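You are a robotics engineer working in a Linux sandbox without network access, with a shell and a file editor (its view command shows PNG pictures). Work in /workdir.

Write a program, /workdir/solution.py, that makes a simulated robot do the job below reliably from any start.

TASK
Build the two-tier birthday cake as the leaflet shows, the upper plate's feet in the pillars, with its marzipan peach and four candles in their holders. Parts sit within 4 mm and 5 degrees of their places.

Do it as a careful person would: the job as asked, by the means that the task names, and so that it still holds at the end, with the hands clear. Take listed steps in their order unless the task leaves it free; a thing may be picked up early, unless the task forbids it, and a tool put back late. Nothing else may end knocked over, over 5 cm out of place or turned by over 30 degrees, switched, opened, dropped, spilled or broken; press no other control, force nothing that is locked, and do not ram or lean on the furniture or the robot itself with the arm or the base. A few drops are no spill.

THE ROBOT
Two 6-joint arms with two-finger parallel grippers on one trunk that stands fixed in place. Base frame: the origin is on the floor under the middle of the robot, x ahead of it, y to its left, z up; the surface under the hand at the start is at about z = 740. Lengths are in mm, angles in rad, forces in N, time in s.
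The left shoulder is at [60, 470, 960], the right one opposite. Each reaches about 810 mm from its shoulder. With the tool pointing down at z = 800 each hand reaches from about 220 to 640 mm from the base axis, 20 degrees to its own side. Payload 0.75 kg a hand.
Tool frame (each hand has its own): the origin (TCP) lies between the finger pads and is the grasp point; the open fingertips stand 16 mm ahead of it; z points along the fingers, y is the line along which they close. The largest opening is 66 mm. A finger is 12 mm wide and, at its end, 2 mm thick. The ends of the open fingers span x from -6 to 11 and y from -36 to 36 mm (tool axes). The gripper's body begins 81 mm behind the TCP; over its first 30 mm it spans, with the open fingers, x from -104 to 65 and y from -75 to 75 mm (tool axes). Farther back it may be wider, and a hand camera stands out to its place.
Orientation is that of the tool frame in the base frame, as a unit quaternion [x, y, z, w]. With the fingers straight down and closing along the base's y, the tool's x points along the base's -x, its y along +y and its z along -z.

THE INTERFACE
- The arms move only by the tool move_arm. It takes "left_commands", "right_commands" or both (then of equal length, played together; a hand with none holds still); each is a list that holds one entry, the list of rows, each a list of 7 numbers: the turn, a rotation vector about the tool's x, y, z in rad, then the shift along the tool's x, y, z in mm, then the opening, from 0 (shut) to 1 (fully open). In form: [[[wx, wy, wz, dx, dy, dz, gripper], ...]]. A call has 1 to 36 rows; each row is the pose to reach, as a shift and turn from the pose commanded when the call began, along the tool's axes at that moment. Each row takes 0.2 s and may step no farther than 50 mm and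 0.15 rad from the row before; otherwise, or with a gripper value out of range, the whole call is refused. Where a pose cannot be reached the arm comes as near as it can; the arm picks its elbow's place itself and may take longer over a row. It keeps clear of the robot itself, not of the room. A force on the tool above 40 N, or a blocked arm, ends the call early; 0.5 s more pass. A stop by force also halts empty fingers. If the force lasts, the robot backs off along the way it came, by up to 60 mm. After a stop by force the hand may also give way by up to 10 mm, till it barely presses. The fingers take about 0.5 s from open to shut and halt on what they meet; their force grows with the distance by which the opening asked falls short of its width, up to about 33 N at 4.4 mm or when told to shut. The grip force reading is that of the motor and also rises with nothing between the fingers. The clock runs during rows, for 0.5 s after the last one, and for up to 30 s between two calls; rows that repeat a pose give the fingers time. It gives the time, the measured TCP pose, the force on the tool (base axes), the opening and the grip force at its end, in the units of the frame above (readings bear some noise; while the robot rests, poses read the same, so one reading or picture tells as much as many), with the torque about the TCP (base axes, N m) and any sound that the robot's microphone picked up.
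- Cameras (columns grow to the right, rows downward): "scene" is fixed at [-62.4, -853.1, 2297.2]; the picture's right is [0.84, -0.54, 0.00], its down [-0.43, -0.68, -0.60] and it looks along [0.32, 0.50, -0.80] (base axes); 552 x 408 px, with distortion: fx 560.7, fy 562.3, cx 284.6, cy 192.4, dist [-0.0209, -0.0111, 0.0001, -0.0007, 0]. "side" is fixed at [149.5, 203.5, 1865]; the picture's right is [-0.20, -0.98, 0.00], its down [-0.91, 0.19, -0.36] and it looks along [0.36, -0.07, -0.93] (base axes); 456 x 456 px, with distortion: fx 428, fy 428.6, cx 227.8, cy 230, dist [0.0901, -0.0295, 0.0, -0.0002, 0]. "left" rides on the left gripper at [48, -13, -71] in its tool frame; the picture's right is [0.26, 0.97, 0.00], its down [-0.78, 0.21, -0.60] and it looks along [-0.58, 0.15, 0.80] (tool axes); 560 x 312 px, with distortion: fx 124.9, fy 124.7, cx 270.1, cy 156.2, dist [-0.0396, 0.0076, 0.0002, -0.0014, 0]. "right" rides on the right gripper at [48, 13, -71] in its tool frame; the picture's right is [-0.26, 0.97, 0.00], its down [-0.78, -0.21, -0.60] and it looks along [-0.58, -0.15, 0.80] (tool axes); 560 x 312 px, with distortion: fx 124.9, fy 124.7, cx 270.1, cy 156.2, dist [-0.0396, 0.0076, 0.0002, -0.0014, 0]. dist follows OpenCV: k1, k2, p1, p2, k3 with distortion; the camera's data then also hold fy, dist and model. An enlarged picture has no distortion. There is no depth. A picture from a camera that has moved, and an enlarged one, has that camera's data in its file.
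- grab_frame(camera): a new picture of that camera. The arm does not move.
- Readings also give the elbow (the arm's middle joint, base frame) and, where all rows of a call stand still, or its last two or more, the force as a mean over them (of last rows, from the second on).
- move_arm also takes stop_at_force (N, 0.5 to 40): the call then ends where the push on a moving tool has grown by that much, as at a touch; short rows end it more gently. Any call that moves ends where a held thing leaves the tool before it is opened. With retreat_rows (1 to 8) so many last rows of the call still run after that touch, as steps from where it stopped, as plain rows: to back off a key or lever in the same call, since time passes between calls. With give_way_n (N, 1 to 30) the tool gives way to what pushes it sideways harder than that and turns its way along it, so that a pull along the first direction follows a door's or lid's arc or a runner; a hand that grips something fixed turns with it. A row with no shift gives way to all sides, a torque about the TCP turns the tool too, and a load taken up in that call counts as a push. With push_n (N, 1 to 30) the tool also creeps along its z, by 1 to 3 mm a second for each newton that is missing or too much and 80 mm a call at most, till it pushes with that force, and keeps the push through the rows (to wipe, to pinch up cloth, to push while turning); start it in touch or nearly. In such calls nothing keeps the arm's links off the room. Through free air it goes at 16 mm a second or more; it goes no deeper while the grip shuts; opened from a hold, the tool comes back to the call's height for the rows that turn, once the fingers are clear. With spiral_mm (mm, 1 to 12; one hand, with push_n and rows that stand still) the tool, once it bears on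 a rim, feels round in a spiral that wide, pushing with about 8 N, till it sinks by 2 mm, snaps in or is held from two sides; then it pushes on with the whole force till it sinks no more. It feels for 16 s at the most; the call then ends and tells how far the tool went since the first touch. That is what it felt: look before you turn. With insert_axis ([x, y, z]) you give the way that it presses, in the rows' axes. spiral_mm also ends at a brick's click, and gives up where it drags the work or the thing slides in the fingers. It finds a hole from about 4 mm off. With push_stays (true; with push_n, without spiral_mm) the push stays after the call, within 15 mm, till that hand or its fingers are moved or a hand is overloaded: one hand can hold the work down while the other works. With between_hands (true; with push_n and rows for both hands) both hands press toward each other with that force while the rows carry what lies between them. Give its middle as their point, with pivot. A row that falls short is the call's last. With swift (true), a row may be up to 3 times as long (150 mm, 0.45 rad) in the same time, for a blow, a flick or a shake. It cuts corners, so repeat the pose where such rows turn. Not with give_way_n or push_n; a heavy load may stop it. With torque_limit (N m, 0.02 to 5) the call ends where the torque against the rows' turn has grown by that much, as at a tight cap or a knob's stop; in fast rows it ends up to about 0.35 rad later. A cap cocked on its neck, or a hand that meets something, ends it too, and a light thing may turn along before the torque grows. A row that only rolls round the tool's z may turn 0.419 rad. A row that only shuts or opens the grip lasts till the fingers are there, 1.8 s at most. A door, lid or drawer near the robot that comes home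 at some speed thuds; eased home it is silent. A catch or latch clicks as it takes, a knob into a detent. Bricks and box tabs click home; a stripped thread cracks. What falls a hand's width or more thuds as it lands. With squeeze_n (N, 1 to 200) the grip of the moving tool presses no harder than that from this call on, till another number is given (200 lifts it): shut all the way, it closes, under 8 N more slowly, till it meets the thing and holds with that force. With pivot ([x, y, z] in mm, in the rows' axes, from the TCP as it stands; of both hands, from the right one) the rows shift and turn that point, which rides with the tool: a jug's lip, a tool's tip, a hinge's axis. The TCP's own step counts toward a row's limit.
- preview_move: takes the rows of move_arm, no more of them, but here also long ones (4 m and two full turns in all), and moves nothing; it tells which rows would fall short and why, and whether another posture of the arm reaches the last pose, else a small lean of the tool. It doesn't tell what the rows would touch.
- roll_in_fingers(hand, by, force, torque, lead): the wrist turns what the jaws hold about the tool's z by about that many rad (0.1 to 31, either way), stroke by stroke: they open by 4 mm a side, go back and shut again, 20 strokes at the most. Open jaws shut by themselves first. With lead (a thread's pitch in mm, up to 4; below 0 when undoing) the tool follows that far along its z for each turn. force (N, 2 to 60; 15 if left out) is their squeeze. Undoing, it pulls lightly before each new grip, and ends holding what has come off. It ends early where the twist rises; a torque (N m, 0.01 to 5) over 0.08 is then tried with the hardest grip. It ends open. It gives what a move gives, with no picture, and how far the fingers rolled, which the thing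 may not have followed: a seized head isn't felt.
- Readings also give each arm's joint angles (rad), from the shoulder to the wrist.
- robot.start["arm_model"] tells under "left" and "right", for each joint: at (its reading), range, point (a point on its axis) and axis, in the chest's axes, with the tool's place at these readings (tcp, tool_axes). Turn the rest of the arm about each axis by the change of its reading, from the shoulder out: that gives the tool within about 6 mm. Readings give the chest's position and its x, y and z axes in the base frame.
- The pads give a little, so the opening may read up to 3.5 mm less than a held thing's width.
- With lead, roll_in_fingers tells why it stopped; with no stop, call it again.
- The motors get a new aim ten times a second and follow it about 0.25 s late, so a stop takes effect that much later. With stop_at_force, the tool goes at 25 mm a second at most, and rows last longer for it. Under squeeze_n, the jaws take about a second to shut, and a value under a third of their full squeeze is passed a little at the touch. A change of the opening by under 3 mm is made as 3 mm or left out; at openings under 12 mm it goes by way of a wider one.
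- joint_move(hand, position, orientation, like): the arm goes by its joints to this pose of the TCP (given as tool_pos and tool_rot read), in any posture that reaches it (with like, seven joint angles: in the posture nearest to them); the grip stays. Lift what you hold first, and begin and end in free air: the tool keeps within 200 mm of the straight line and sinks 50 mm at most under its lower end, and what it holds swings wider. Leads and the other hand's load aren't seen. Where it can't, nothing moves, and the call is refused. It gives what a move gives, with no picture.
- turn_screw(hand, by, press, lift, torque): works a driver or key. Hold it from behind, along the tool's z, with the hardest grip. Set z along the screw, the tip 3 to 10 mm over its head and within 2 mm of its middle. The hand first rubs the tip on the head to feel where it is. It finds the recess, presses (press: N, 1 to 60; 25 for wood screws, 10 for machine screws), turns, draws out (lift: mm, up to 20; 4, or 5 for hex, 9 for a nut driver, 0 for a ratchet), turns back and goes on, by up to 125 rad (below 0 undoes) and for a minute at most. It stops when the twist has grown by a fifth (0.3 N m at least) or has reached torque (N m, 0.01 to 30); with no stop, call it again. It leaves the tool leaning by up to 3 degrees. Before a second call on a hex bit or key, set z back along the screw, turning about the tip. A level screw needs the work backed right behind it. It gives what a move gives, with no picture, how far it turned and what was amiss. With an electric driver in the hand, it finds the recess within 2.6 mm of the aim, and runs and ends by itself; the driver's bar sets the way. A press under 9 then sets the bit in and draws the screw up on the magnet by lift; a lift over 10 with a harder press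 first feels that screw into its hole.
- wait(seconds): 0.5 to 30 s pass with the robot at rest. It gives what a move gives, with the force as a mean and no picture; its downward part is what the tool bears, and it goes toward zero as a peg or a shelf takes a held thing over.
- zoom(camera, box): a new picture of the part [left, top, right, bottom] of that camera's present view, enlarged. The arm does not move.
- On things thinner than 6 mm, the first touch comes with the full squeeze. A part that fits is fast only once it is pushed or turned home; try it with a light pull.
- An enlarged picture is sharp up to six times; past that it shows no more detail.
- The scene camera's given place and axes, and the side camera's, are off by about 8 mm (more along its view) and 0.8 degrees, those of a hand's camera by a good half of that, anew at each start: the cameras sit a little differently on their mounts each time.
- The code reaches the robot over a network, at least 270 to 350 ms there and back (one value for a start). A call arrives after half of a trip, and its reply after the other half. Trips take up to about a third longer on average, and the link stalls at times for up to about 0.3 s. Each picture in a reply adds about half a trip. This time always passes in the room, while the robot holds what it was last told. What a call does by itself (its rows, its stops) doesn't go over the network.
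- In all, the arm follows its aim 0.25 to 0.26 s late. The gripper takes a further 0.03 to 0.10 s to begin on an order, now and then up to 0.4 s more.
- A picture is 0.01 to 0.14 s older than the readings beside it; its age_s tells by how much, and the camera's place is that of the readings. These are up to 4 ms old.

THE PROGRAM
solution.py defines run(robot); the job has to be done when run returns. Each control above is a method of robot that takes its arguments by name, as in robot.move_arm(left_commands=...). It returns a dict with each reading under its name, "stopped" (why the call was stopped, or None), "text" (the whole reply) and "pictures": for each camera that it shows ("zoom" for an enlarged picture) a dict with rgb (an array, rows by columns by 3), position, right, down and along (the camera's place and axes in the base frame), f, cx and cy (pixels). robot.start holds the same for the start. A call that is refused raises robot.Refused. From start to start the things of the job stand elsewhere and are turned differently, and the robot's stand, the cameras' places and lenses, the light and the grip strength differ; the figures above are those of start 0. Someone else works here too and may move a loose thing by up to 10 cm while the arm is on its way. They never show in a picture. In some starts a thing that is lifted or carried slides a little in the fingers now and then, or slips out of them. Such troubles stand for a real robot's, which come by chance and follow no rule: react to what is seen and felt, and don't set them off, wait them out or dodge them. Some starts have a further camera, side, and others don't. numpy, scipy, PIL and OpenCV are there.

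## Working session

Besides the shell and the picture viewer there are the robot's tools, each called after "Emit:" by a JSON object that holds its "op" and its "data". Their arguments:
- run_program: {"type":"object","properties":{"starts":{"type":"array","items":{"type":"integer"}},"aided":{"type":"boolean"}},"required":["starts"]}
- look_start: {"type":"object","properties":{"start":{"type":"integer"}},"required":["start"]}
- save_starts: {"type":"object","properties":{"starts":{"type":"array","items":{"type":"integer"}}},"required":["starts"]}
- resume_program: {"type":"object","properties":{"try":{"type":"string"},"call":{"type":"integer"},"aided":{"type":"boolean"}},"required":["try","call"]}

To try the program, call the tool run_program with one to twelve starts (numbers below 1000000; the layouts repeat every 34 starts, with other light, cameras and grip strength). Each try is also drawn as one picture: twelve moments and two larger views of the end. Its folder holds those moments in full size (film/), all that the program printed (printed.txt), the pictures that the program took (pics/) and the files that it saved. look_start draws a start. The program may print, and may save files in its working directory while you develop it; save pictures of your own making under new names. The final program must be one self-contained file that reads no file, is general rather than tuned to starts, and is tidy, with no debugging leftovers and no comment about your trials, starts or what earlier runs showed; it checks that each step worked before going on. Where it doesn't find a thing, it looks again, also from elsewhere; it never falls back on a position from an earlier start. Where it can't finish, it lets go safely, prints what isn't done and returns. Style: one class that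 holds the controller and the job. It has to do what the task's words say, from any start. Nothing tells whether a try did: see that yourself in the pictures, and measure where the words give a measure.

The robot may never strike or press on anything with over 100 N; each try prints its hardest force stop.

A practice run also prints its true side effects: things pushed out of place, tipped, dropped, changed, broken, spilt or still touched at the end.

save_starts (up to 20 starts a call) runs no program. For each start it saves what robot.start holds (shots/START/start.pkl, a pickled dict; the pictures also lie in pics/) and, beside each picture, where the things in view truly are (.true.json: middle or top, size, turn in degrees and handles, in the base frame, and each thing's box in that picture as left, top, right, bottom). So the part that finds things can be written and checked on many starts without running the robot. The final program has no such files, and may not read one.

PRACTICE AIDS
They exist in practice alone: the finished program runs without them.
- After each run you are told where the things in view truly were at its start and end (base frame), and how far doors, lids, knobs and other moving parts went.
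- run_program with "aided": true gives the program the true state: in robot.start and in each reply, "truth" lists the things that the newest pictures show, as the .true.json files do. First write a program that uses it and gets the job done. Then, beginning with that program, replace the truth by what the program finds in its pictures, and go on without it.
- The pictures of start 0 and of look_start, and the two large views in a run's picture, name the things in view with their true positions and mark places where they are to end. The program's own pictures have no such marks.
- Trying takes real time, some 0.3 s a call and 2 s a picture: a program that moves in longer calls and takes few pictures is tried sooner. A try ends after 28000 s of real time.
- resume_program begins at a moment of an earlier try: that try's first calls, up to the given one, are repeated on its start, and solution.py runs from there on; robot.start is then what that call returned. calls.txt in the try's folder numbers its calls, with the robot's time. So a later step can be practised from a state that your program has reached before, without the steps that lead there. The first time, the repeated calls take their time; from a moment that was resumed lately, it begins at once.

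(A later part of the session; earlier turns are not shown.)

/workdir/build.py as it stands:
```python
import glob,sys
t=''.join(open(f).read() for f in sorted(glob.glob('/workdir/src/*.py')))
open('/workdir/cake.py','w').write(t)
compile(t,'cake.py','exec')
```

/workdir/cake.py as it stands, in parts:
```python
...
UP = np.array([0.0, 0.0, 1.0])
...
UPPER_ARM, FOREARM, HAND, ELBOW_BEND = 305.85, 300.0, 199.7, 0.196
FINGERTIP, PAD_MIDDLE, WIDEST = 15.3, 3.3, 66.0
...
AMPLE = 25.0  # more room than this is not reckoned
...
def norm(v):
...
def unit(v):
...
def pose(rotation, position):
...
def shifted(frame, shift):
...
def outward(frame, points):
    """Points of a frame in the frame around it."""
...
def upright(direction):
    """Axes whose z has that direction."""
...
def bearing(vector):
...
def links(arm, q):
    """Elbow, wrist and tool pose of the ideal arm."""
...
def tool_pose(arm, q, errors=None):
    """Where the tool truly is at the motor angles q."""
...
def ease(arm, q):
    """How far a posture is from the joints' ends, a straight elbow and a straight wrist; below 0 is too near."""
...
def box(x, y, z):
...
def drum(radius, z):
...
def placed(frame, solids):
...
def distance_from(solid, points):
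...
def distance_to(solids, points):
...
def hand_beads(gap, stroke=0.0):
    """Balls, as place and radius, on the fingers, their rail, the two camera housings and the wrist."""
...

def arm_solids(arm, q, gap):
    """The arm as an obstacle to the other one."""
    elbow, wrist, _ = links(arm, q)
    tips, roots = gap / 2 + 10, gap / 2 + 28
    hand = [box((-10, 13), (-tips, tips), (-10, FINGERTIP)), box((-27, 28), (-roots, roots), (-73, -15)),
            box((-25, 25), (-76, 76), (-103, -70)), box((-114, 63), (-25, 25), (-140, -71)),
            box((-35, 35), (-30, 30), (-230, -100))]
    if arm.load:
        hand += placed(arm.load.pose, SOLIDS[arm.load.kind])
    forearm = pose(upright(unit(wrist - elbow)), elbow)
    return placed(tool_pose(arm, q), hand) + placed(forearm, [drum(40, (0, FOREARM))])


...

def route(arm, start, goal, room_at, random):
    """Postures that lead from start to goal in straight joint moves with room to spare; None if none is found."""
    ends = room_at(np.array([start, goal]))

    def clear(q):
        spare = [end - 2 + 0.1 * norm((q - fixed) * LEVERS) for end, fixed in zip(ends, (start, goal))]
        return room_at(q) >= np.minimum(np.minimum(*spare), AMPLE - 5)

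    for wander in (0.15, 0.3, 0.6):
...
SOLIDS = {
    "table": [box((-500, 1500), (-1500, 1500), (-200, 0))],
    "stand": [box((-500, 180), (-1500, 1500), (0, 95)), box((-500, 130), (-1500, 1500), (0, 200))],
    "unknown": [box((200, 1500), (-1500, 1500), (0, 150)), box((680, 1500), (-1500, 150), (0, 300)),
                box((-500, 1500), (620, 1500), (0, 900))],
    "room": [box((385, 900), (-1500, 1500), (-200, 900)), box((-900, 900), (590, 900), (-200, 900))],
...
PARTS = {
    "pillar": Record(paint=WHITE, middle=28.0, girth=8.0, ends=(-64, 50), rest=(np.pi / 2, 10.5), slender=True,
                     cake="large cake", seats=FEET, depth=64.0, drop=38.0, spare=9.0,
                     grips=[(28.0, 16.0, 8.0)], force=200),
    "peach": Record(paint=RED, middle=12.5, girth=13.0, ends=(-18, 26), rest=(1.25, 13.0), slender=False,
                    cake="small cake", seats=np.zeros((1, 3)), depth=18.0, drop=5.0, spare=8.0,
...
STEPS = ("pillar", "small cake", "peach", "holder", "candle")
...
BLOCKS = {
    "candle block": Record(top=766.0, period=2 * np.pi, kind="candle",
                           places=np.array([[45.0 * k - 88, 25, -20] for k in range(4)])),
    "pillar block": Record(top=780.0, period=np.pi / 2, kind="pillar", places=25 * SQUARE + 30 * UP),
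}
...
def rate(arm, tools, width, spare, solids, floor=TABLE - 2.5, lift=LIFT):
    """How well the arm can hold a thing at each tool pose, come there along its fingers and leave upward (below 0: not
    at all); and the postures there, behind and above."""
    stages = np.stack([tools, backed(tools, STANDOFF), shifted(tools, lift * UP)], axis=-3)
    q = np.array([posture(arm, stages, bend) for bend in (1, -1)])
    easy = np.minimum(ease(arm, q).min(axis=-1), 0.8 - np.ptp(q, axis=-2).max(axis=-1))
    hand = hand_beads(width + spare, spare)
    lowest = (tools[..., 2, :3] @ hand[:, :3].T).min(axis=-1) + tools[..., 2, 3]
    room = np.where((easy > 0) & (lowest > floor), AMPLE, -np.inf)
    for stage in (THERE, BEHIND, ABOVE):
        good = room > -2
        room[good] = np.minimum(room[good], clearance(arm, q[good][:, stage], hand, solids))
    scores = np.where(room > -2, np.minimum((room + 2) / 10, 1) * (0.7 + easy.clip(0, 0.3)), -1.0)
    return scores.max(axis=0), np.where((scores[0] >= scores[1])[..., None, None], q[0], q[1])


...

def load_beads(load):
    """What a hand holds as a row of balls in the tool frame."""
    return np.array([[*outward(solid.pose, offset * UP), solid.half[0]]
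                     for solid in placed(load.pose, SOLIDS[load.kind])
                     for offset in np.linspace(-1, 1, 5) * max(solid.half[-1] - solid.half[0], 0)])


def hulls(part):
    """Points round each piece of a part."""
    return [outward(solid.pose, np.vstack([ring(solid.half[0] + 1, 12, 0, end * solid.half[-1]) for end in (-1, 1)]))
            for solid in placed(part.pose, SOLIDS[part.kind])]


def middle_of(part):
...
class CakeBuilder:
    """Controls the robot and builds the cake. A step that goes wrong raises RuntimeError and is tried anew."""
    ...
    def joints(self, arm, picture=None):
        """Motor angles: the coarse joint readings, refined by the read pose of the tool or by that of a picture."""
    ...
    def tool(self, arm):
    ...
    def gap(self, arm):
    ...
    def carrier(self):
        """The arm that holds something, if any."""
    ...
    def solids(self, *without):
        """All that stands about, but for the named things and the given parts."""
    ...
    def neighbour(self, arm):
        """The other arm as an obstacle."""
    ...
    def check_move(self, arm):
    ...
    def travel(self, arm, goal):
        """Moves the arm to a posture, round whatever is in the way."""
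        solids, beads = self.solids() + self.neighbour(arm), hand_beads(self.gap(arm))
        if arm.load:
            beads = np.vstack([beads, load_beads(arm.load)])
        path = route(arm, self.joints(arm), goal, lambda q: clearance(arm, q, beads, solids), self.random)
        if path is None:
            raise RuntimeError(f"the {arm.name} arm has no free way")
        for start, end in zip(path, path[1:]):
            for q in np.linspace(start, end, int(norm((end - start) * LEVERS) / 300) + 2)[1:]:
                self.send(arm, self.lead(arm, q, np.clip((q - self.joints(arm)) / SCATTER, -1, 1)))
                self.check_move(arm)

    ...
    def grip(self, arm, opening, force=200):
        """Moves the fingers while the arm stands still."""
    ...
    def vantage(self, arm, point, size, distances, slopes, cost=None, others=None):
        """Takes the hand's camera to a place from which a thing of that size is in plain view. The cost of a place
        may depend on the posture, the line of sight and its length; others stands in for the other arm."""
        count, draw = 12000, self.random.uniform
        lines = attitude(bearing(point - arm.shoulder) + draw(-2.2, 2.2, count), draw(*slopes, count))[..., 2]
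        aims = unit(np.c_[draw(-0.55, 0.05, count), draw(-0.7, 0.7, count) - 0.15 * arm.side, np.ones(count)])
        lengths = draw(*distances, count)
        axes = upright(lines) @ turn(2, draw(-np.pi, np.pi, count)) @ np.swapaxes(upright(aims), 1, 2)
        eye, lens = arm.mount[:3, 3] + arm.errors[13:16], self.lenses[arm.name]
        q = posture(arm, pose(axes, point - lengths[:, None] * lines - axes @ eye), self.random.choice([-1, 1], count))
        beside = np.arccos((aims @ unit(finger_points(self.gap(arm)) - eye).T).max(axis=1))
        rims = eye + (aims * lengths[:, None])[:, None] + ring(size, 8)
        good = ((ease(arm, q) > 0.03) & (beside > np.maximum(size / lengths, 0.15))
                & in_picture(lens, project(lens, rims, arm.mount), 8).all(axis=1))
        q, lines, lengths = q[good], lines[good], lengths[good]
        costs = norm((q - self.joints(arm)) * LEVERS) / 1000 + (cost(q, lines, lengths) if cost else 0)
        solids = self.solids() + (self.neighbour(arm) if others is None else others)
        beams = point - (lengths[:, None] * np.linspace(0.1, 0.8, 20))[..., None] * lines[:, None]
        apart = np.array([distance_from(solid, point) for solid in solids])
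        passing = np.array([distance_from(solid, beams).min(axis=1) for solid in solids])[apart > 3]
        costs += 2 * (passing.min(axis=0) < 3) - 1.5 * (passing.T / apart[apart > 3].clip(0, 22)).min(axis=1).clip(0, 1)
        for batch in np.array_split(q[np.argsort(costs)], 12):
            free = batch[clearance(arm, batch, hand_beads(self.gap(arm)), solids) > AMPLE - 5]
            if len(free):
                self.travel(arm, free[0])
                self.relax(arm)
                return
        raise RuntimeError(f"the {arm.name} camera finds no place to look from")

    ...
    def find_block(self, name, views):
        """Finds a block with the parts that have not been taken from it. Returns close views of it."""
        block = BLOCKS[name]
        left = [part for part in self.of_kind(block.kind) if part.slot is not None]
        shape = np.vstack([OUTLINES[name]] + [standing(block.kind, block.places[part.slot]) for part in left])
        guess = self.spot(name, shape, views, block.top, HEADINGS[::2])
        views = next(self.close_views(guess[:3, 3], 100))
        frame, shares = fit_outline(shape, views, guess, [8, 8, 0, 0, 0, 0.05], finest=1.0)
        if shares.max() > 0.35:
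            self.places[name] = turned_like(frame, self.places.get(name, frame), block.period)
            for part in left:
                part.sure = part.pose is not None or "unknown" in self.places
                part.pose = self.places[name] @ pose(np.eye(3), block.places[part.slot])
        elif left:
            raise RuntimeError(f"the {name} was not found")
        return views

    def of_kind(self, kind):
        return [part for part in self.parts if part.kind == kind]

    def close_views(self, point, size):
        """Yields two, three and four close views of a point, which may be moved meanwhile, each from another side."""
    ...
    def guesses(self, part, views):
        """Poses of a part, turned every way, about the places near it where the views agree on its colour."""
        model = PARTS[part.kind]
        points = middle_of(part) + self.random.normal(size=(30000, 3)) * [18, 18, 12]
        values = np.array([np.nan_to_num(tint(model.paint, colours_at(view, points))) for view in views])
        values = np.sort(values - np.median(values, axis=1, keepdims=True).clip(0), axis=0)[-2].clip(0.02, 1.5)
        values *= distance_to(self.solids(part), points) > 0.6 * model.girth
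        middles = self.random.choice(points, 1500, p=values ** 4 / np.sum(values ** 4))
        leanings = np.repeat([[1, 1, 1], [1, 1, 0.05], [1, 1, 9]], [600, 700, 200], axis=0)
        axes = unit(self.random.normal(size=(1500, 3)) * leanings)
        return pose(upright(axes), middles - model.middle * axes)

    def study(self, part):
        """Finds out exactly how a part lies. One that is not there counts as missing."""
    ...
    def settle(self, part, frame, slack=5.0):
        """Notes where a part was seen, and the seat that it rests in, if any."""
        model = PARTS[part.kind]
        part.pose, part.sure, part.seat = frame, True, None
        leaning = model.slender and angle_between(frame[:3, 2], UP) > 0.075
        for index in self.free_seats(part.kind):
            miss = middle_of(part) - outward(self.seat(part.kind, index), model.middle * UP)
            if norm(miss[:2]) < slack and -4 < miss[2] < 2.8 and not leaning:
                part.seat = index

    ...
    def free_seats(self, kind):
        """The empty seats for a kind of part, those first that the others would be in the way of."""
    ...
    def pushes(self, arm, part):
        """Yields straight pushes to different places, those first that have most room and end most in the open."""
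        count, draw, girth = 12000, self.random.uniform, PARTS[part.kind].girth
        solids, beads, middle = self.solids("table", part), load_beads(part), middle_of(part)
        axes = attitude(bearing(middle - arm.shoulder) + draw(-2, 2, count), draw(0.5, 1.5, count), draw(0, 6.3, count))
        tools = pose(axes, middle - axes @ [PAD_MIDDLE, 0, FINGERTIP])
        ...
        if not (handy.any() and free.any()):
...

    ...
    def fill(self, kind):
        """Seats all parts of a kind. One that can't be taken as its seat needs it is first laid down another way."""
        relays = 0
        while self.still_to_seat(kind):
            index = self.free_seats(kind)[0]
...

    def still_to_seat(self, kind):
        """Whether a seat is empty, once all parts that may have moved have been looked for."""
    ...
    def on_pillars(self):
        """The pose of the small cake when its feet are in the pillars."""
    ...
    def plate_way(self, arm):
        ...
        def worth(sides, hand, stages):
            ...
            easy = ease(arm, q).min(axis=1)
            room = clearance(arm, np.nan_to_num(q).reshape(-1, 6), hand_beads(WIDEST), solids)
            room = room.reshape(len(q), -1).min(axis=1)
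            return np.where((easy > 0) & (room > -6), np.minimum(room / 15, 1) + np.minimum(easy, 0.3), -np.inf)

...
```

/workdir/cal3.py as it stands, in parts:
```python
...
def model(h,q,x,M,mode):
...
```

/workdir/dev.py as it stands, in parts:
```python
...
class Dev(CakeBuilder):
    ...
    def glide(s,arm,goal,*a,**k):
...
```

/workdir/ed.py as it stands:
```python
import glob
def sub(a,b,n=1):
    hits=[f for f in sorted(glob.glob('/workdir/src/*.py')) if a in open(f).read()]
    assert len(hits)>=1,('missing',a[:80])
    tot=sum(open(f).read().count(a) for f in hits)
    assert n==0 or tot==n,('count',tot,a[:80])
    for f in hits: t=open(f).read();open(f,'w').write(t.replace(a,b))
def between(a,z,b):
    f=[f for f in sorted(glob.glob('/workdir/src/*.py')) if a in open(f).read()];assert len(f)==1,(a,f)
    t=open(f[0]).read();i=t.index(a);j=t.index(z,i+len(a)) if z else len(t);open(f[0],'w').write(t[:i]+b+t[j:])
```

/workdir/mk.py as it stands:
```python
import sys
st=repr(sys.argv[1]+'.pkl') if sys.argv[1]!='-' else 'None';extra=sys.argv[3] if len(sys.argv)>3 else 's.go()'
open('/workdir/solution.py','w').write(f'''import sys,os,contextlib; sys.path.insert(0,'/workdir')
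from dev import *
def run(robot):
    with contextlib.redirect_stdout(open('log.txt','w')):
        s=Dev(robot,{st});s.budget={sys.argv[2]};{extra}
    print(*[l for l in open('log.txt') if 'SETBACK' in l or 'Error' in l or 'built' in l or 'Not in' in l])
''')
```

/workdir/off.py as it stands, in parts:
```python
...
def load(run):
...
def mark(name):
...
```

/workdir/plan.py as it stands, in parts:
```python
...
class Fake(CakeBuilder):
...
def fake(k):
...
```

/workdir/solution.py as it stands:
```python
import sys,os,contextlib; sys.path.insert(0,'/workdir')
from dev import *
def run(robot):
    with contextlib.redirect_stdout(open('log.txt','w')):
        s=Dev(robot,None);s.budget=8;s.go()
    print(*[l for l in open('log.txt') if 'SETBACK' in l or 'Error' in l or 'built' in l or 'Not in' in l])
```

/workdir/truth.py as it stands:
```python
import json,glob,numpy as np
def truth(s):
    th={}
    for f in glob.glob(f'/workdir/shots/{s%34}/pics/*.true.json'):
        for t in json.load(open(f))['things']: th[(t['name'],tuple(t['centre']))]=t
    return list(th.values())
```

View /workdir/v.png

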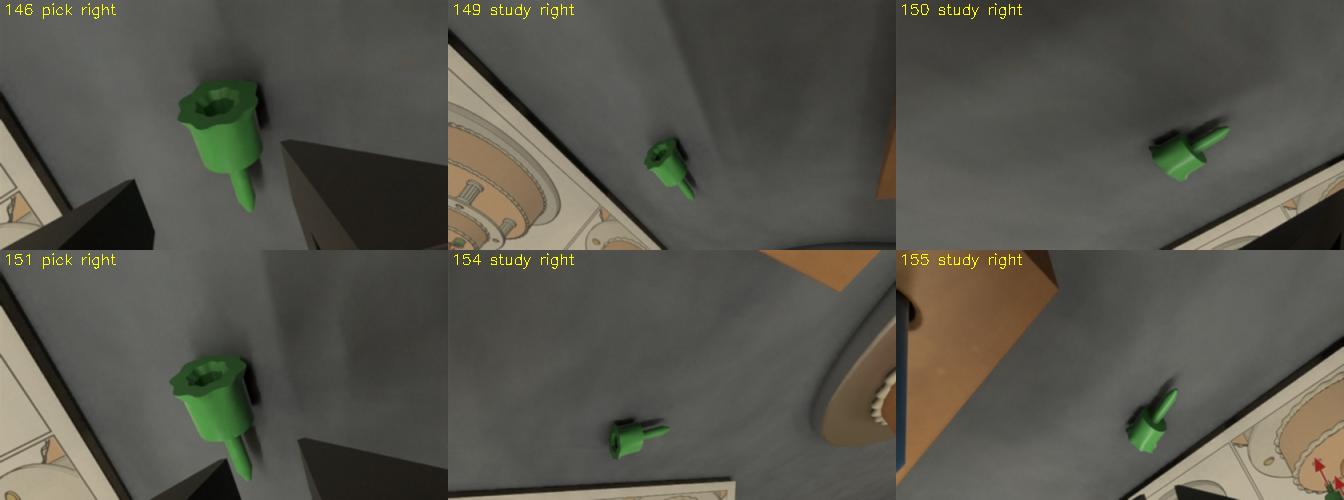

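```bash
cd /workdir; cp -r src src_051; cat plan.py; python3 - <<'E'
from ed import *
between('def arm_solids(arm, q, gap):','def route(','''def hand_boxes(gap):
    """The roots of the fingers, their rail, the two camera housings and the wrist."""
    roots = gap / 2 + 24
    return [box((-20, 20), (-roots, roots), (-73, -36)), box((-20, 20), (-76, 76), (-103, -73)),
            box((-110, 0), (-25, 25), (-135, -96)), box((0, 63), (-21, 21), (-92, -71)),
            box((-35, 35), (-30, 30), (-230, -103))]


def beads_of(solids):
    """Rows of balls, as place and radius, that fill round solids."""
    return np.array([[*outward(solid.pose, offset * UP), solid.half[0]] for solid in solids
                     for offset in np.linspace(-1, 1, 5) * max(solid.half[-1] - solid.half[0], 0)])


def body_of(thing):
    return placed(thing.pose, SOLIDS[thing.kind])


def arm_solids(arm, q, gap):
    """The arm as an obstacle to the other one."""
    elbow, wrist, _ = links(arm, q)
    tips, shanks = gap / 2 + 10, gap / 2 + 22
    hand = [box((-10, 13), (-tips, tips), (-10, FINGERTIP)), box((-20, 20), (-shanks, shanks), (-36, -12))]
    hand += hand_boxes(gap) + (body_of(arm.load) if arm.load else [])
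    forearm = pose(upright(unit(wrist - elbow)), elbow)
    return placed(tool_pose(arm, q), hand) + placed(forearm, [drum(40, (0, FOREARM))])


def clearance(arm, q, solids, gap, stroke=0.0, load=None):
    """For each posture, how far the arm with its hand and load stays from the solids, and the hand from the arm.
    Solids that are thin enough to pass between the hand's beads are also measured against its boxes."""
    elbow, wrist, _ = links(arm, q)
    tools, beads, boxes = tool_pose(arm, q), hand_beads(gap, stroke), hand_boxes(gap)
    if load:
        beads = np.vstack([beads, beads_of(body_of(load))])
    forearm = wrist[:, None] + np.linspace(0, 1, 7)[:, None] * (elbow - wrist)[:, None]
    wings = outward(tools, [[-114, 0, -120], [-75, 0, -140], [0, 76, -103], [0, -76, -103]])
    room = np.minimum(norm(wings[:, :, None] - forearm[:, None, 1:]).min(axis=(1, 2)) - 45, AMPLE)
    groups = [(outward(tools, beads[part, :3]), beads[part, 3]) for part in (beads[:, 2] > -60, beads[:, 2] <= -60)]
    for cloud, sizes in groups + [(forearm, 36.0)]:
        middle = cloud.mean(axis=1)
        extent = np.max(norm(cloud[:1] - middle[:1, None]) + sizes, initial=0)
        for solid in solids:
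            near = (room > -4) & (distance_from(solid, middle) < room + extent)
            room[near] = np.minimum(room[near], (distance_from(solid, cloud[near]) - sizes).min(axis=1))
    palm = outward(tools, -100 * UP)
    for solid in (solid for solid in solids if solid.half[0] < 15):
        near = (room > -4) & (distance_from(solid, palm) < room + 120)
        if near.any():
            points = outward(np.linalg.inv(tools[near]), beads_of([solid])[:, :3])
            room[near] = np.minimum(room[near], distance_to(boxes, points).min(axis=1) - solid.half[0] - 5)
    return room


''')
between('def load_beads(load):','def hulls','')
sub("for solid in placed(part.pose, SOLIDS[part.kind])]","for solid in body_of(part)]")
sub('''    hand = hand_beads(width + spare, spare)
    lowest = (tools[..., 2, :3] @ hand[:, :3].T).min(axis=-1) + tools[..., 2, 3]''','''    lowest = (tools[..., 2, :3] @ hand_beads(width + spare, spare)[:, :3].T).min(axis=-1) + tools[..., 2, 3]''')
sub("clearance(arm, q[good][:, stage], hand, solids)","clearance(arm, q[good][:, stage], solids, width + spare, spare)")
sub('''        solids, beads = self.solids() + self.neighbour(arm), hand_beads(self.gap(arm))
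        if arm.load:
            beads = np.vstack([beads, load_beads(arm.load)])
        path = route(arm, self.joints(arm), goal, lambda q: clearance(arm, q, beads, solids), self.random)
''','''        solids, gap = self.solids() + self.neighbour(arm), self.gap(arm)
        path = route(arm, self.joints(arm), goal, lambda q: clearance(arm, q, solids, gap, load=arm.load), self.random)
''')
sub("clearance(arm, batch, hand_beads(self.gap(arm)), solids)","clearance(arm, batch, solids, self.gap(arm))")
sub("load_beads(part), middle_of(part)","beads_of(body_of(part)), middle_of(part)")
sub('''            room = clearance(arm, np.nan_to_num(q).reshape(-1, 6), hand_beads(WIDEST), solids)
            room = room.reshape(len(q), -1).min(axis=1)
''','''            room = clearance(arm, np.nan_to_num(q).reshape(-1, 6), solids, WIDEST).reshape(len(q), -1).min(axis=1)
''')
sub('''        axes = unit(self.random.normal(size=(1500, 3)) * leanings)
''','''        axes = unit(self.random.normal(size=(1500, 3)) * leanings)
        if model.slender:
            axes[:, 2] = np.abs(axes[:, 2])
''')
sub('''        relays = 0
        while self.still_to_seat(kind):''','''        relays, block = 0, kind + " block"
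        if block in BLOCKS and not self.carrier() and any(part.slot is not None for part in self.of_kind(kind)):
            self.find_block(block, next(self.close_views(self.places[block][:3, 3], 150)))
        while self.still_to_seat(kind):''')
E
python3 build.py; grep -n "load_beads\|hand_beads" cake.py plan.py sim.py dev.py
```

```text
from sim import *
class Fake(CakeBuilder):
    def joints(s,arm,p=None): return arm.command
    def gap(s,arm): return arm.load.width if arm.load else getattr(s,'w',0) if arm.opening==0 else arm.opening
    def grip(s,arm,o,f=0): arm.opening=o
    def relax(s,arm): pass
    def step(s,arm,q,learn=True): arm.command=q
    def travel(s,arm,q): arm.command=q
    def look(s,*a): pass
    def watch(s,*a): pass
    def match(s,part,v,g,*a): return g,np.ones(2)
    def study(s,part): part.sure=True
    def sight_seat(s,*a): return 0,0
    def sight_load(s,arm,*a): return s.tool(arm)@arm.load.pose,arm.load.pose,np.ones(2)
    def both_views(s,*a): pass
    def pick(s,t): s.w=t.width;s.out+=f' {t.part.kind[:2]}{t.arm.name[0].upper()}{t.worth:.1f}'+(f'w{t.width:.0f}' if t.width in(4.6,31) else '');super().pick(t)
    def shove(s,p,w):
        o=p.pose;super().shove(p,w);s.out+=f' PUSH{(p.pose-o)[:2,3].round()}'
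    def insert(s,arm,i,Q):
        sc=s.best_put(arm,shifted(s.seat(arm.load.kind,i),PARTS[arm.load.kind].drop*UP))[0];s.out+='' if sc>.7 else f'({sc:.1f})';super().insert(arm,i,Q)
def fake(k):
    s=Fake.__new__(Fake);s.__dict__.update(pickle.load(open('/workdir/runs/044_start59/m235.pkl','rb')));s.out=''
    for p in s.parts: p.misses=0
    P,T=world(k);P['riser']=P['small cake'];P['leaflet']=pose(np.eye(3),[max(P['candle block'][0,3]+190,P['large cake'][0,3]+145),-170,740]);s.places=P
    pc=pickle.load(open(f'/workdir/shots/{k}/start.pkl','rb'))['pictures']['scene'];v=as_view('scene',pc,stated_pose(pc))
    F=s.spot('leaflet',OUTLINES['leaflet'],[v],TABLE,[0.0]);s.leaf=F[:3,3].round()
    if norm(F[:3,3]-P['leaflet'][:3,3])<150: P['leaflet']=pose(np.eye(3),F[:3,3])
    for n,b in BLOCKS.items():
        for p in s.of_kind(b.kind): p.pose=P[n]@pose(np.eye(3),b.places[p.slot])
    for kind,n,mid in(('holder','candle holder',-2.5),('peach','marzipan peach',4)):
        L=[t for t in T if t['name']==n]
        for i,p in enumerate(s.of_kind(kind)):
            if i<len(L): t=L[i];A=turn(2,R(t['yaw']-90))@turn(1,R(t.get('tilt',90)));p.pose=pose(A,t['centre']-mid*A[:,2])
            else: p.pose=pose(turn(1,1.57),[300,-100*i,748]);s.out+=' ?'
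    return s
if __name__=='__main__':
  for k in map(int,sys.argv[1:]):
    s=fake(k);t0=time.time()
    try:
        s.fill('pillar');s.places['small cake']=s.on_pillars()
        for kind in STEPS[2:]: s.fill(kind)
    except RuntimeError as e: s.out+=f' FAIL {e}'
    print(k,s.leaf[:2],s.out,round(time.time()-t0),flush=True)
cake.py:536:def hand_beads(gap, stroke=0.0):
cake.py:579:    tools, beads, boxes = tool_pose(arm, q), hand_beads(gap, stroke), hand_boxes(gap)
cake.py:736:    lowest = (tools[..., 2, :3] @ hand_beads(width + spare, spare)[:, :3].T).min(axis=-1) + tools[..., 2, 3]
```

```bash
cd /workdir; python3 - <<'E'
from ed import *
sub('''                part.sure = part.pose is not None or "unknown" in self.places
                part.pose = self.places[name] @ pose(np.eye(3), block.places[part.slot])
''','''                part.sure = "unknown" in self.places or (part.sure and part.pose is not None)
                part.pose = self.in_block(part)
''')
sub('''    def of_kind(self, kind):''','''    def in_block(self, part):
        """The pose of a part in the block that it comes in."""
        name = part.kind + " block"
        return self.places[name] @ pose(np.eye(3), BLOCKS[name].places[part.slot])

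    def of_kind(self, kind):''')
sub('''        part.pose, part.sure, part.seat = frame, True, None
''','''        part.pose, part.sure, part.seat = frame, True, None
        if part.slot is not None and norm((frame - self.in_block(part))[:3, 3]) > 12:
            part.slot = None
''')
E
python3 build.py; sed -i 's/    def watch(s,\*a): pass/    def watch(s,*a): pass\n    def find_block(s,*a): pass\n    def close_views(s,*a): yield []/' plan.py
cat > t7.py <<'E'
from off import *
s=mark('051_start82/m942');a=s.R
for p in s.of_kind('candle'): print(clearance(a,s.joints(a)[None],body_of(p),24,9))
E
python3 t7.py; (OMP_NUM_THREADS=1 python3 plan.py $(seq 0 16) > p1.txt 2>&1 & OMP_NUM_THREADS=1 python3 plan.py $(seq 17 33) > p2.txt 2>&1; wait); cat p1.txt p2.txt | sed 's/ pi[LR]4\.[0-9]//g; s/ ca[LR]4\.[0-9]//g; s/\[ *[0-9]*\. *-\?[0-9]*\.\] //'
```

```text
[-11.16]
[8.57]
[25.]
[25.]
0  peR4.5 hoR0.9 hoL3.7(0.4) hoR4.4 hoR0.9 hoL4.3 hoR0.7 hoL4.2 caR3.9 22
1  peR3.7 hoR3.6(0.5) hoR4.1 hoR0.5w31 hoL4.2 hoR3.4 20
2  peR4.6 hoR0.9 hoL3.9 hoR4.4 hoR0.9 hoL4.4 hoR4.3 24
3  peR3.3 hoR3.6(0.5) hoR4.4 hoL3.7 hoR4.2 18
4  peR4.6 hoR0.9 hoL3.9 hoR4.4 hoR0.3w5 hoL4.4 hoR0.2w31 hoR4.2 25
5  peL4.6 hoL3.8 hoR4.1 hoR0.9 hoL4.1 hoL0.7 hoL4.2 caR0.9 caR3.3 24
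6  peR4.0 hoR0.9 hoL3.5(0.4) hoR4.4 hoR0.7 hoL4.4 hoR3.8 22
7  peR4.6 hoL3.1(0.4) hoR4.4 hoR0.9 hoL4.1 hoR3.9 18
8  peR3.9 hoL3.8 hoR4.3 hoL4.2 hoR3.5 caR3.3 19
9  peR4.6 hoL3.9 hoR4.3 hoR0.4 hoL4.0 hoR3.9 21
10  peR0.6 peR4.6 hoL3.7 hoR4.4 hoR0.8 hoL4.4 hoR4.0 22
11  peR4.6 hoR0.9 hoL3.9 hoR4.4 hoR0.9 hoL4.4 hoR0.7 hoL4.2 25
12  peR0.9 peL4.6 hoL4.1 hoL4.3 hoL4.3 hoR-0.3 hoL4.2 caR1.0 caR3.3 23
13  peR4.6 hoR0.9 hoL3.5(0.4) hoR4.4 hoR0.9 hoL4.4 hoR0.6 hoR4.2 22
14  peR4.6 hoL3.4(0.3) hoR4.3 hoR0.9 hoL4.1 PUSH[ 28. -58.] hoR3.9 34
15  peR4.5 hoL3.7(0.5) hoR4.4 hoR0.9 hoL4.3 hoR3.9 caR3.8 17
16  peR4.6 hoR0.9 hoL4.0 hoR4.4 hoL4.2 hoR-0.2w31 hoL4.4 22
17  peR4.6 hoR0.9 hoL3.9 hoR4.3 hoR0.6w5 hoL4.4 hoR-0.2w5 hoL4.2 26
18  peR4.2 hoR0.9 hoL3.9 hoR4.4 hoR-0.1w5 hoL4.4 hoR-0.2w5 hoL4.2 25
19  peR3.7 hoL3.7(0.6) hoR4.0 hoR0.8 hoL4.3 hoR-0.2w5 hoL4.3 caR3.9 19
20  peR0.8 peL4.6 hoR0.9 hoL4.0 hoR4.2 hoR0.9 hoL4.2 hoR0.7(0.5) 24
21  peR0.9 peL4.6 hoR0.9 hoL4.0 hoR4.4 hoR0.7 hoL4.2 hoR0.6 hoL4.4 27
22  peR-0.0 peL4.6 hoR0.9 hoL3.8 hoR4.4 hoL3.4 hoR4.2 23
23  peR3.6 hoL3.8 hoR4.4 hoR0.8 hoL4.0 hoR4.4 20
24  peR4.6 hoR3.6(0.6) hoR4.4 hoR0.9 hoL4.3 hoR3.7 20
25  peR3.1 hoL3.5(0.2) hoR4.4 hoR0.7w31 hoL4.1 PUSH[-56.  19.] hoR3.7 40
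26  peR4.6 hoR0.9 hoL3.5(0.4) hoR4.1 hoR0.7 hoL4.4 hoR-0.1w31 hoR4.2 22
27  peR4.5 hoR3.6(0.5) hoR4.3 hoR0.8 hoL4.3 hoR4.1 21
28  peR4.5 hoR0.9 hoL3.5(0.4) hoR4.4 hoR0.7 hoL4.4 hoR0.3w5 hoL4.4 22
29  peR4.5 hoR0.9 hoL3.9(0.6) hoR4.4 hoL4.0 hoR3.4 20
30  PUSH[  0. -60.] peR0.7 peR4.6 hoR3.6(0.6) hoR4.4 hoR0.9 hoL4.3 hoR4.4 42
31  peR0.8 peL4.6 hoL3.9 hoR4.3 hoR0.3w5 hoL4.4 hoR3.8 22
32  peR4.3 hoL4.0 hoR4.4 hoR0.9 hoL4.3 hoR4.2 20
33  peR4.6 hoR3.6(0.6) hoR4.4 hoR0.7 hoL4.2 hoR3.3 18
```

```bash
cd /workdir; python3 - <<'E'
from ed import *
sub('''    roots = gap / 2 + 24
    return [box((-20, 20), (-roots, roots), (-73, -36)),''','''    roots = gap / 2 + 20
    return [box((-14, 14), (-roots, roots), (-73, -45)),''')
sub('''    tips, shanks = gap / 2 + 10, gap / 2 + 22
    hand = [box((-10, 13), (-tips, tips), (-10, FINGERTIP)), box((-20, 20), (-shanks, shanks), (-36, -12))]''','''    tips, shanks = gap / 2 + 10, gap / 2 + 28
    hand = [box((-10, 13), (-tips, tips), (-10, FINGERTIP)), box((-27, 28), (-shanks, shanks), (-73, -15))]''')
E
python3 build.py; (OMP_NUM_THREADS=1 python3 plan.py 0 1 5 6 8 12 > p1.txt 2>&1 & OMP_NUM_THREADS=1 python3 plan.py 13 14 25 26 30 > p2.txt 2>&1; wait); cat p1.txt p2.txt | sed 's/ pi[LR]4\.[0-9]//g; s/ ca[LR]4\.[0-9]//g; s/\[ *[0-9]*\. *-\?[0-9]*\.\] //'
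```

```text
0  peR4.5 hoR0.9 hoL3.7(0.4) hoR4.4 hoR0.9 hoL4.3 hoR0.7 hoL4.2 caR3.9 26
1  peR3.7 hoR3.6(0.5) hoR4.1 hoR0.5w31 hoL4.2 hoR3.4 25
5  peL4.6 hoL3.8 hoR4.1 hoR0.9 hoL4.1 hoL0.7 hoL4.2 caR0.9 caR3.3 27
6  peR4.0 hoR0.9 hoL3.5(0.4) hoR4.4 hoR0.7 hoL4.4 hoR3.8 25
8  peR3.9 hoL3.8 hoR4.3 hoL4.2 hoR3.5 caR3.3 22
12  peR0.9 peL4.6 hoL4.1 hoL4.3 hoL4.3 hoR-0.2 hoL4.2 caR1.0 caR3.3 28
13  peR4.6 hoR0.9 hoL3.5(0.4) hoR4.4 hoR0.9 hoL4.4 hoR0.6 hoR4.2 29
14  peR4.6 hoL3.4(0.3) hoR4.3 hoR0.9 hoL4.1 PUSH[ 28. -58.] hoR3.9 40
25  peR3.1 hoL3.5(0.2) hoR4.4 hoR0.7w31 hoL4.1 PUSH[-52.  20.] hoR3.7 47
26  peR4.6 hoR0.9 hoL3.5(0.4) hoR4.1 hoR0.7 hoL4.4 hoR-0.1w31 hoR4.2 27
30  PUSH[  0. -60.] peR0.7 peR4.6 hoR3.6(0.6) hoR4.4 hoR0.9 hoL4.3 hoR4.4 44
```

```bash
cd /workdir; mkdir -p /tmp/old; cat src_051/*.py > /tmp/old/cake.py; cp plan.py sim.py off.py dev.py mont.py truth.py /tmp/old/; (cd /tmp/old; OMP_NUM_THREADS=1 python3 plan.py 0 5 12 14 25 | sed 's/ pi[LR]4\.[0-9]//g; s/\[ *[0-9]*\. *-\?[0-9]*\.\] //' ) &
cat > t7.py <<'E'
from plan import *
old=Fake.insert
def ins(s,arm,i,Q):
    k=arm.load.kind;T=tool_pose(arm,Q[0]);g=arm.load.width+PARTS[k].spare
    if k in('holder','candle'):
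        rooms={n:clearance(arm,Q[:1],placed(F,SOLIDS[n]),g,PARTS[k].spare)[0] for n,F in s.places.items()}
        rooms.update({f'{p.kind}{p.seat}':clearance(arm,Q[:1],body_of(p),g,PARTS[k].spare)[0] for p in s.parts if p.seat is not None})
        n=min(rooms,key=rooms.get);print(k,i,arm.name,n,round(rooms[n],1),'ease',ease(arm,Q).round(2),'slope',round(np.degrees(np.arcsin(-T[2,2]))),'head',round(np.degrees(bearing(T[:3,2]))))
    old(s,arm,i,Q)
Fake.insert=ins
for k in (5,25):
    s=fake(k);s.fill('pillar');s.places['small cake']=s.on_pillars()
    for kind in STEPS[2:]: s.fill(kind)
    print(s.out)
E
OMP_NUM_THREADS=1 python3 t7.py > p1.txt; wait; cat p1.txt
```

```text
0  peR4.5 hoR0.9 hoL3.7(0.4) hoR4.4 hoR0.9 hoL4.3 hoR0.7 hoL4.2 caR4.2 caR4.5 caR3.9 caR4.5 25
5  peL4.6 hoL3.8 hoR4.1 hoR0.9 hoL4.1 hoL0.7 hoL4.2 caL4.4 caL4.3 caR0.9 caL4.1 caR3.3 27
12  peR0.9 peL4.6 hoL4.1 hoL4.3 hoL4.3 hoR-0.3 hoL4.2 caL4.4 caL4.3 caR1.0 caL4.1 caR3.3 23
14  peR4.6 hoL3.3(0.3) hoR4.3 hoR0.9 hoL4.1 hoR3.3 caR4.5 caR4.5 caR4.4 caR4.5 17
25  peR0.9 peR4.6 hoL3.5(0.2) hoR4.4 hoR0.7w31 hoL4.2 PUSH[-55.  21.] hoR3.8 caR4.5 caR4.5 caR4.4 caR4.5 42
holder 1 left peach0 6.9 ease [0.29 0.3  0.34] slope 25 head -102
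holder 0 right small cake 9.4 ease [0.07 0.26 0.12] slope 15 head 72
holder 2 left small cake 9.4 ease [0.31 0.3  0.4 ] slope 5 head -102
holder 3 left small cake 9.1 ease [0.4  0.44 0.36] slope 25 head -12
candle 1 left peach0 23.9 ease [0.44 0.46 0.35] slope 45 head -96
candle 0 left candle1 8.7 ease [0.7  0.78 0.75] slope 35 head -78
candle 2 left table 25.0 ease [0.35 0.33 0.4 ] slope 15 head -108
candle 3 right table 25.0 ease [0.11 0.27 0.14] slope 5 head 42
 piL4.6 piL4.6 piL4.6 piL4.6 peL4.6 hoL3.8 hoR4.1 hoR0.9 hoL4.1 hoL0.7 hoL4.2 caL4.4 caL4.3 caR0.9 caL4.1 caR3.3
holder 1 left peach0 0.4 ease [0.3  0.45 0.17] slope 45 head -24
holder 0 right small cake 9.2 ease [0.32 0.35 0.36] slope 25 head 66
holder 2 left small cake 9.4 ease [0.31 0.38 0.39] slope 5 head -78
holder 3 right small cake 9.0 ease [0.3  0.4  0.39] slope 5 head 18
candle 1 right peach0 21.7 ease [0.27 0.27 0.27] slope 25 head 24
candle 0 right peach0 23.7 ease [0.31 0.43 0.34] slope 25 head 6
candle 2 right peach0 19.1 ease [0.26 0.34 0.31] slope 15 head 24
candle 3 right table 25.0 ease [0.34 0.46 0.38] slope 25 head 12
 piL4.5 piL4.6 piL4.6 piL4.6 peR3.1 hoL3.5(0.2) hoR4.4 hoR0.7w31 hoL4.1 PUSH[-52.  20.] hoR3.7 caR4.5 caR4.5 caR4.4 caR4.5
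```

```bash
cd /workdir; cat >> dev.py <<'E'
def drops(s,table):
    todo=list(table.get(int(os.getcwd().split('start')[-1]),[]));old=CakeBuilder.travel
    def drop(arm,when):
        if arm.load and (arm.load.kind,when) in todo and sys._getframe(2).f_code.co_name=='insert' and len(s.free_seats(arm.load.kind))<4:
            todo.remove((arm.load.kind,when));s.p('DROP',arm.load.kind,when,s.tool(arm)[:3,3]);s.grip(arm,arm.load.width+5);s.grip(arm,0);s.check_move(arm)
    def travel(self,arm,q):
        drop(arm,'a')
        if arm.load and (arm.load.kind,'m') in todo and sys._getframe(1).f_code.co_name=='insert' and len(s.free_seats(arm.load.kind))<4:
            s.glide(arm,shifted(s.tool(arm),[-20,0,75]),stride=50);s.glide(arm,shifted(s.tool(arm),[-70,0,0]),stride=50);drop(arm,'m')
        old(self,arm,q);drop(arm,'b')
    CakeBuilder.travel=travel
E
python3 mk.py - 8 "drops(s,{102:[('pillar','m')],104:[('pillar','b')],108:[('peach','a'),('holder','b')],110:[('holder','m'),('candle','m')],113:[('peach','b'),('candle','b')]});s.go()"
```

```text
(no output)
```

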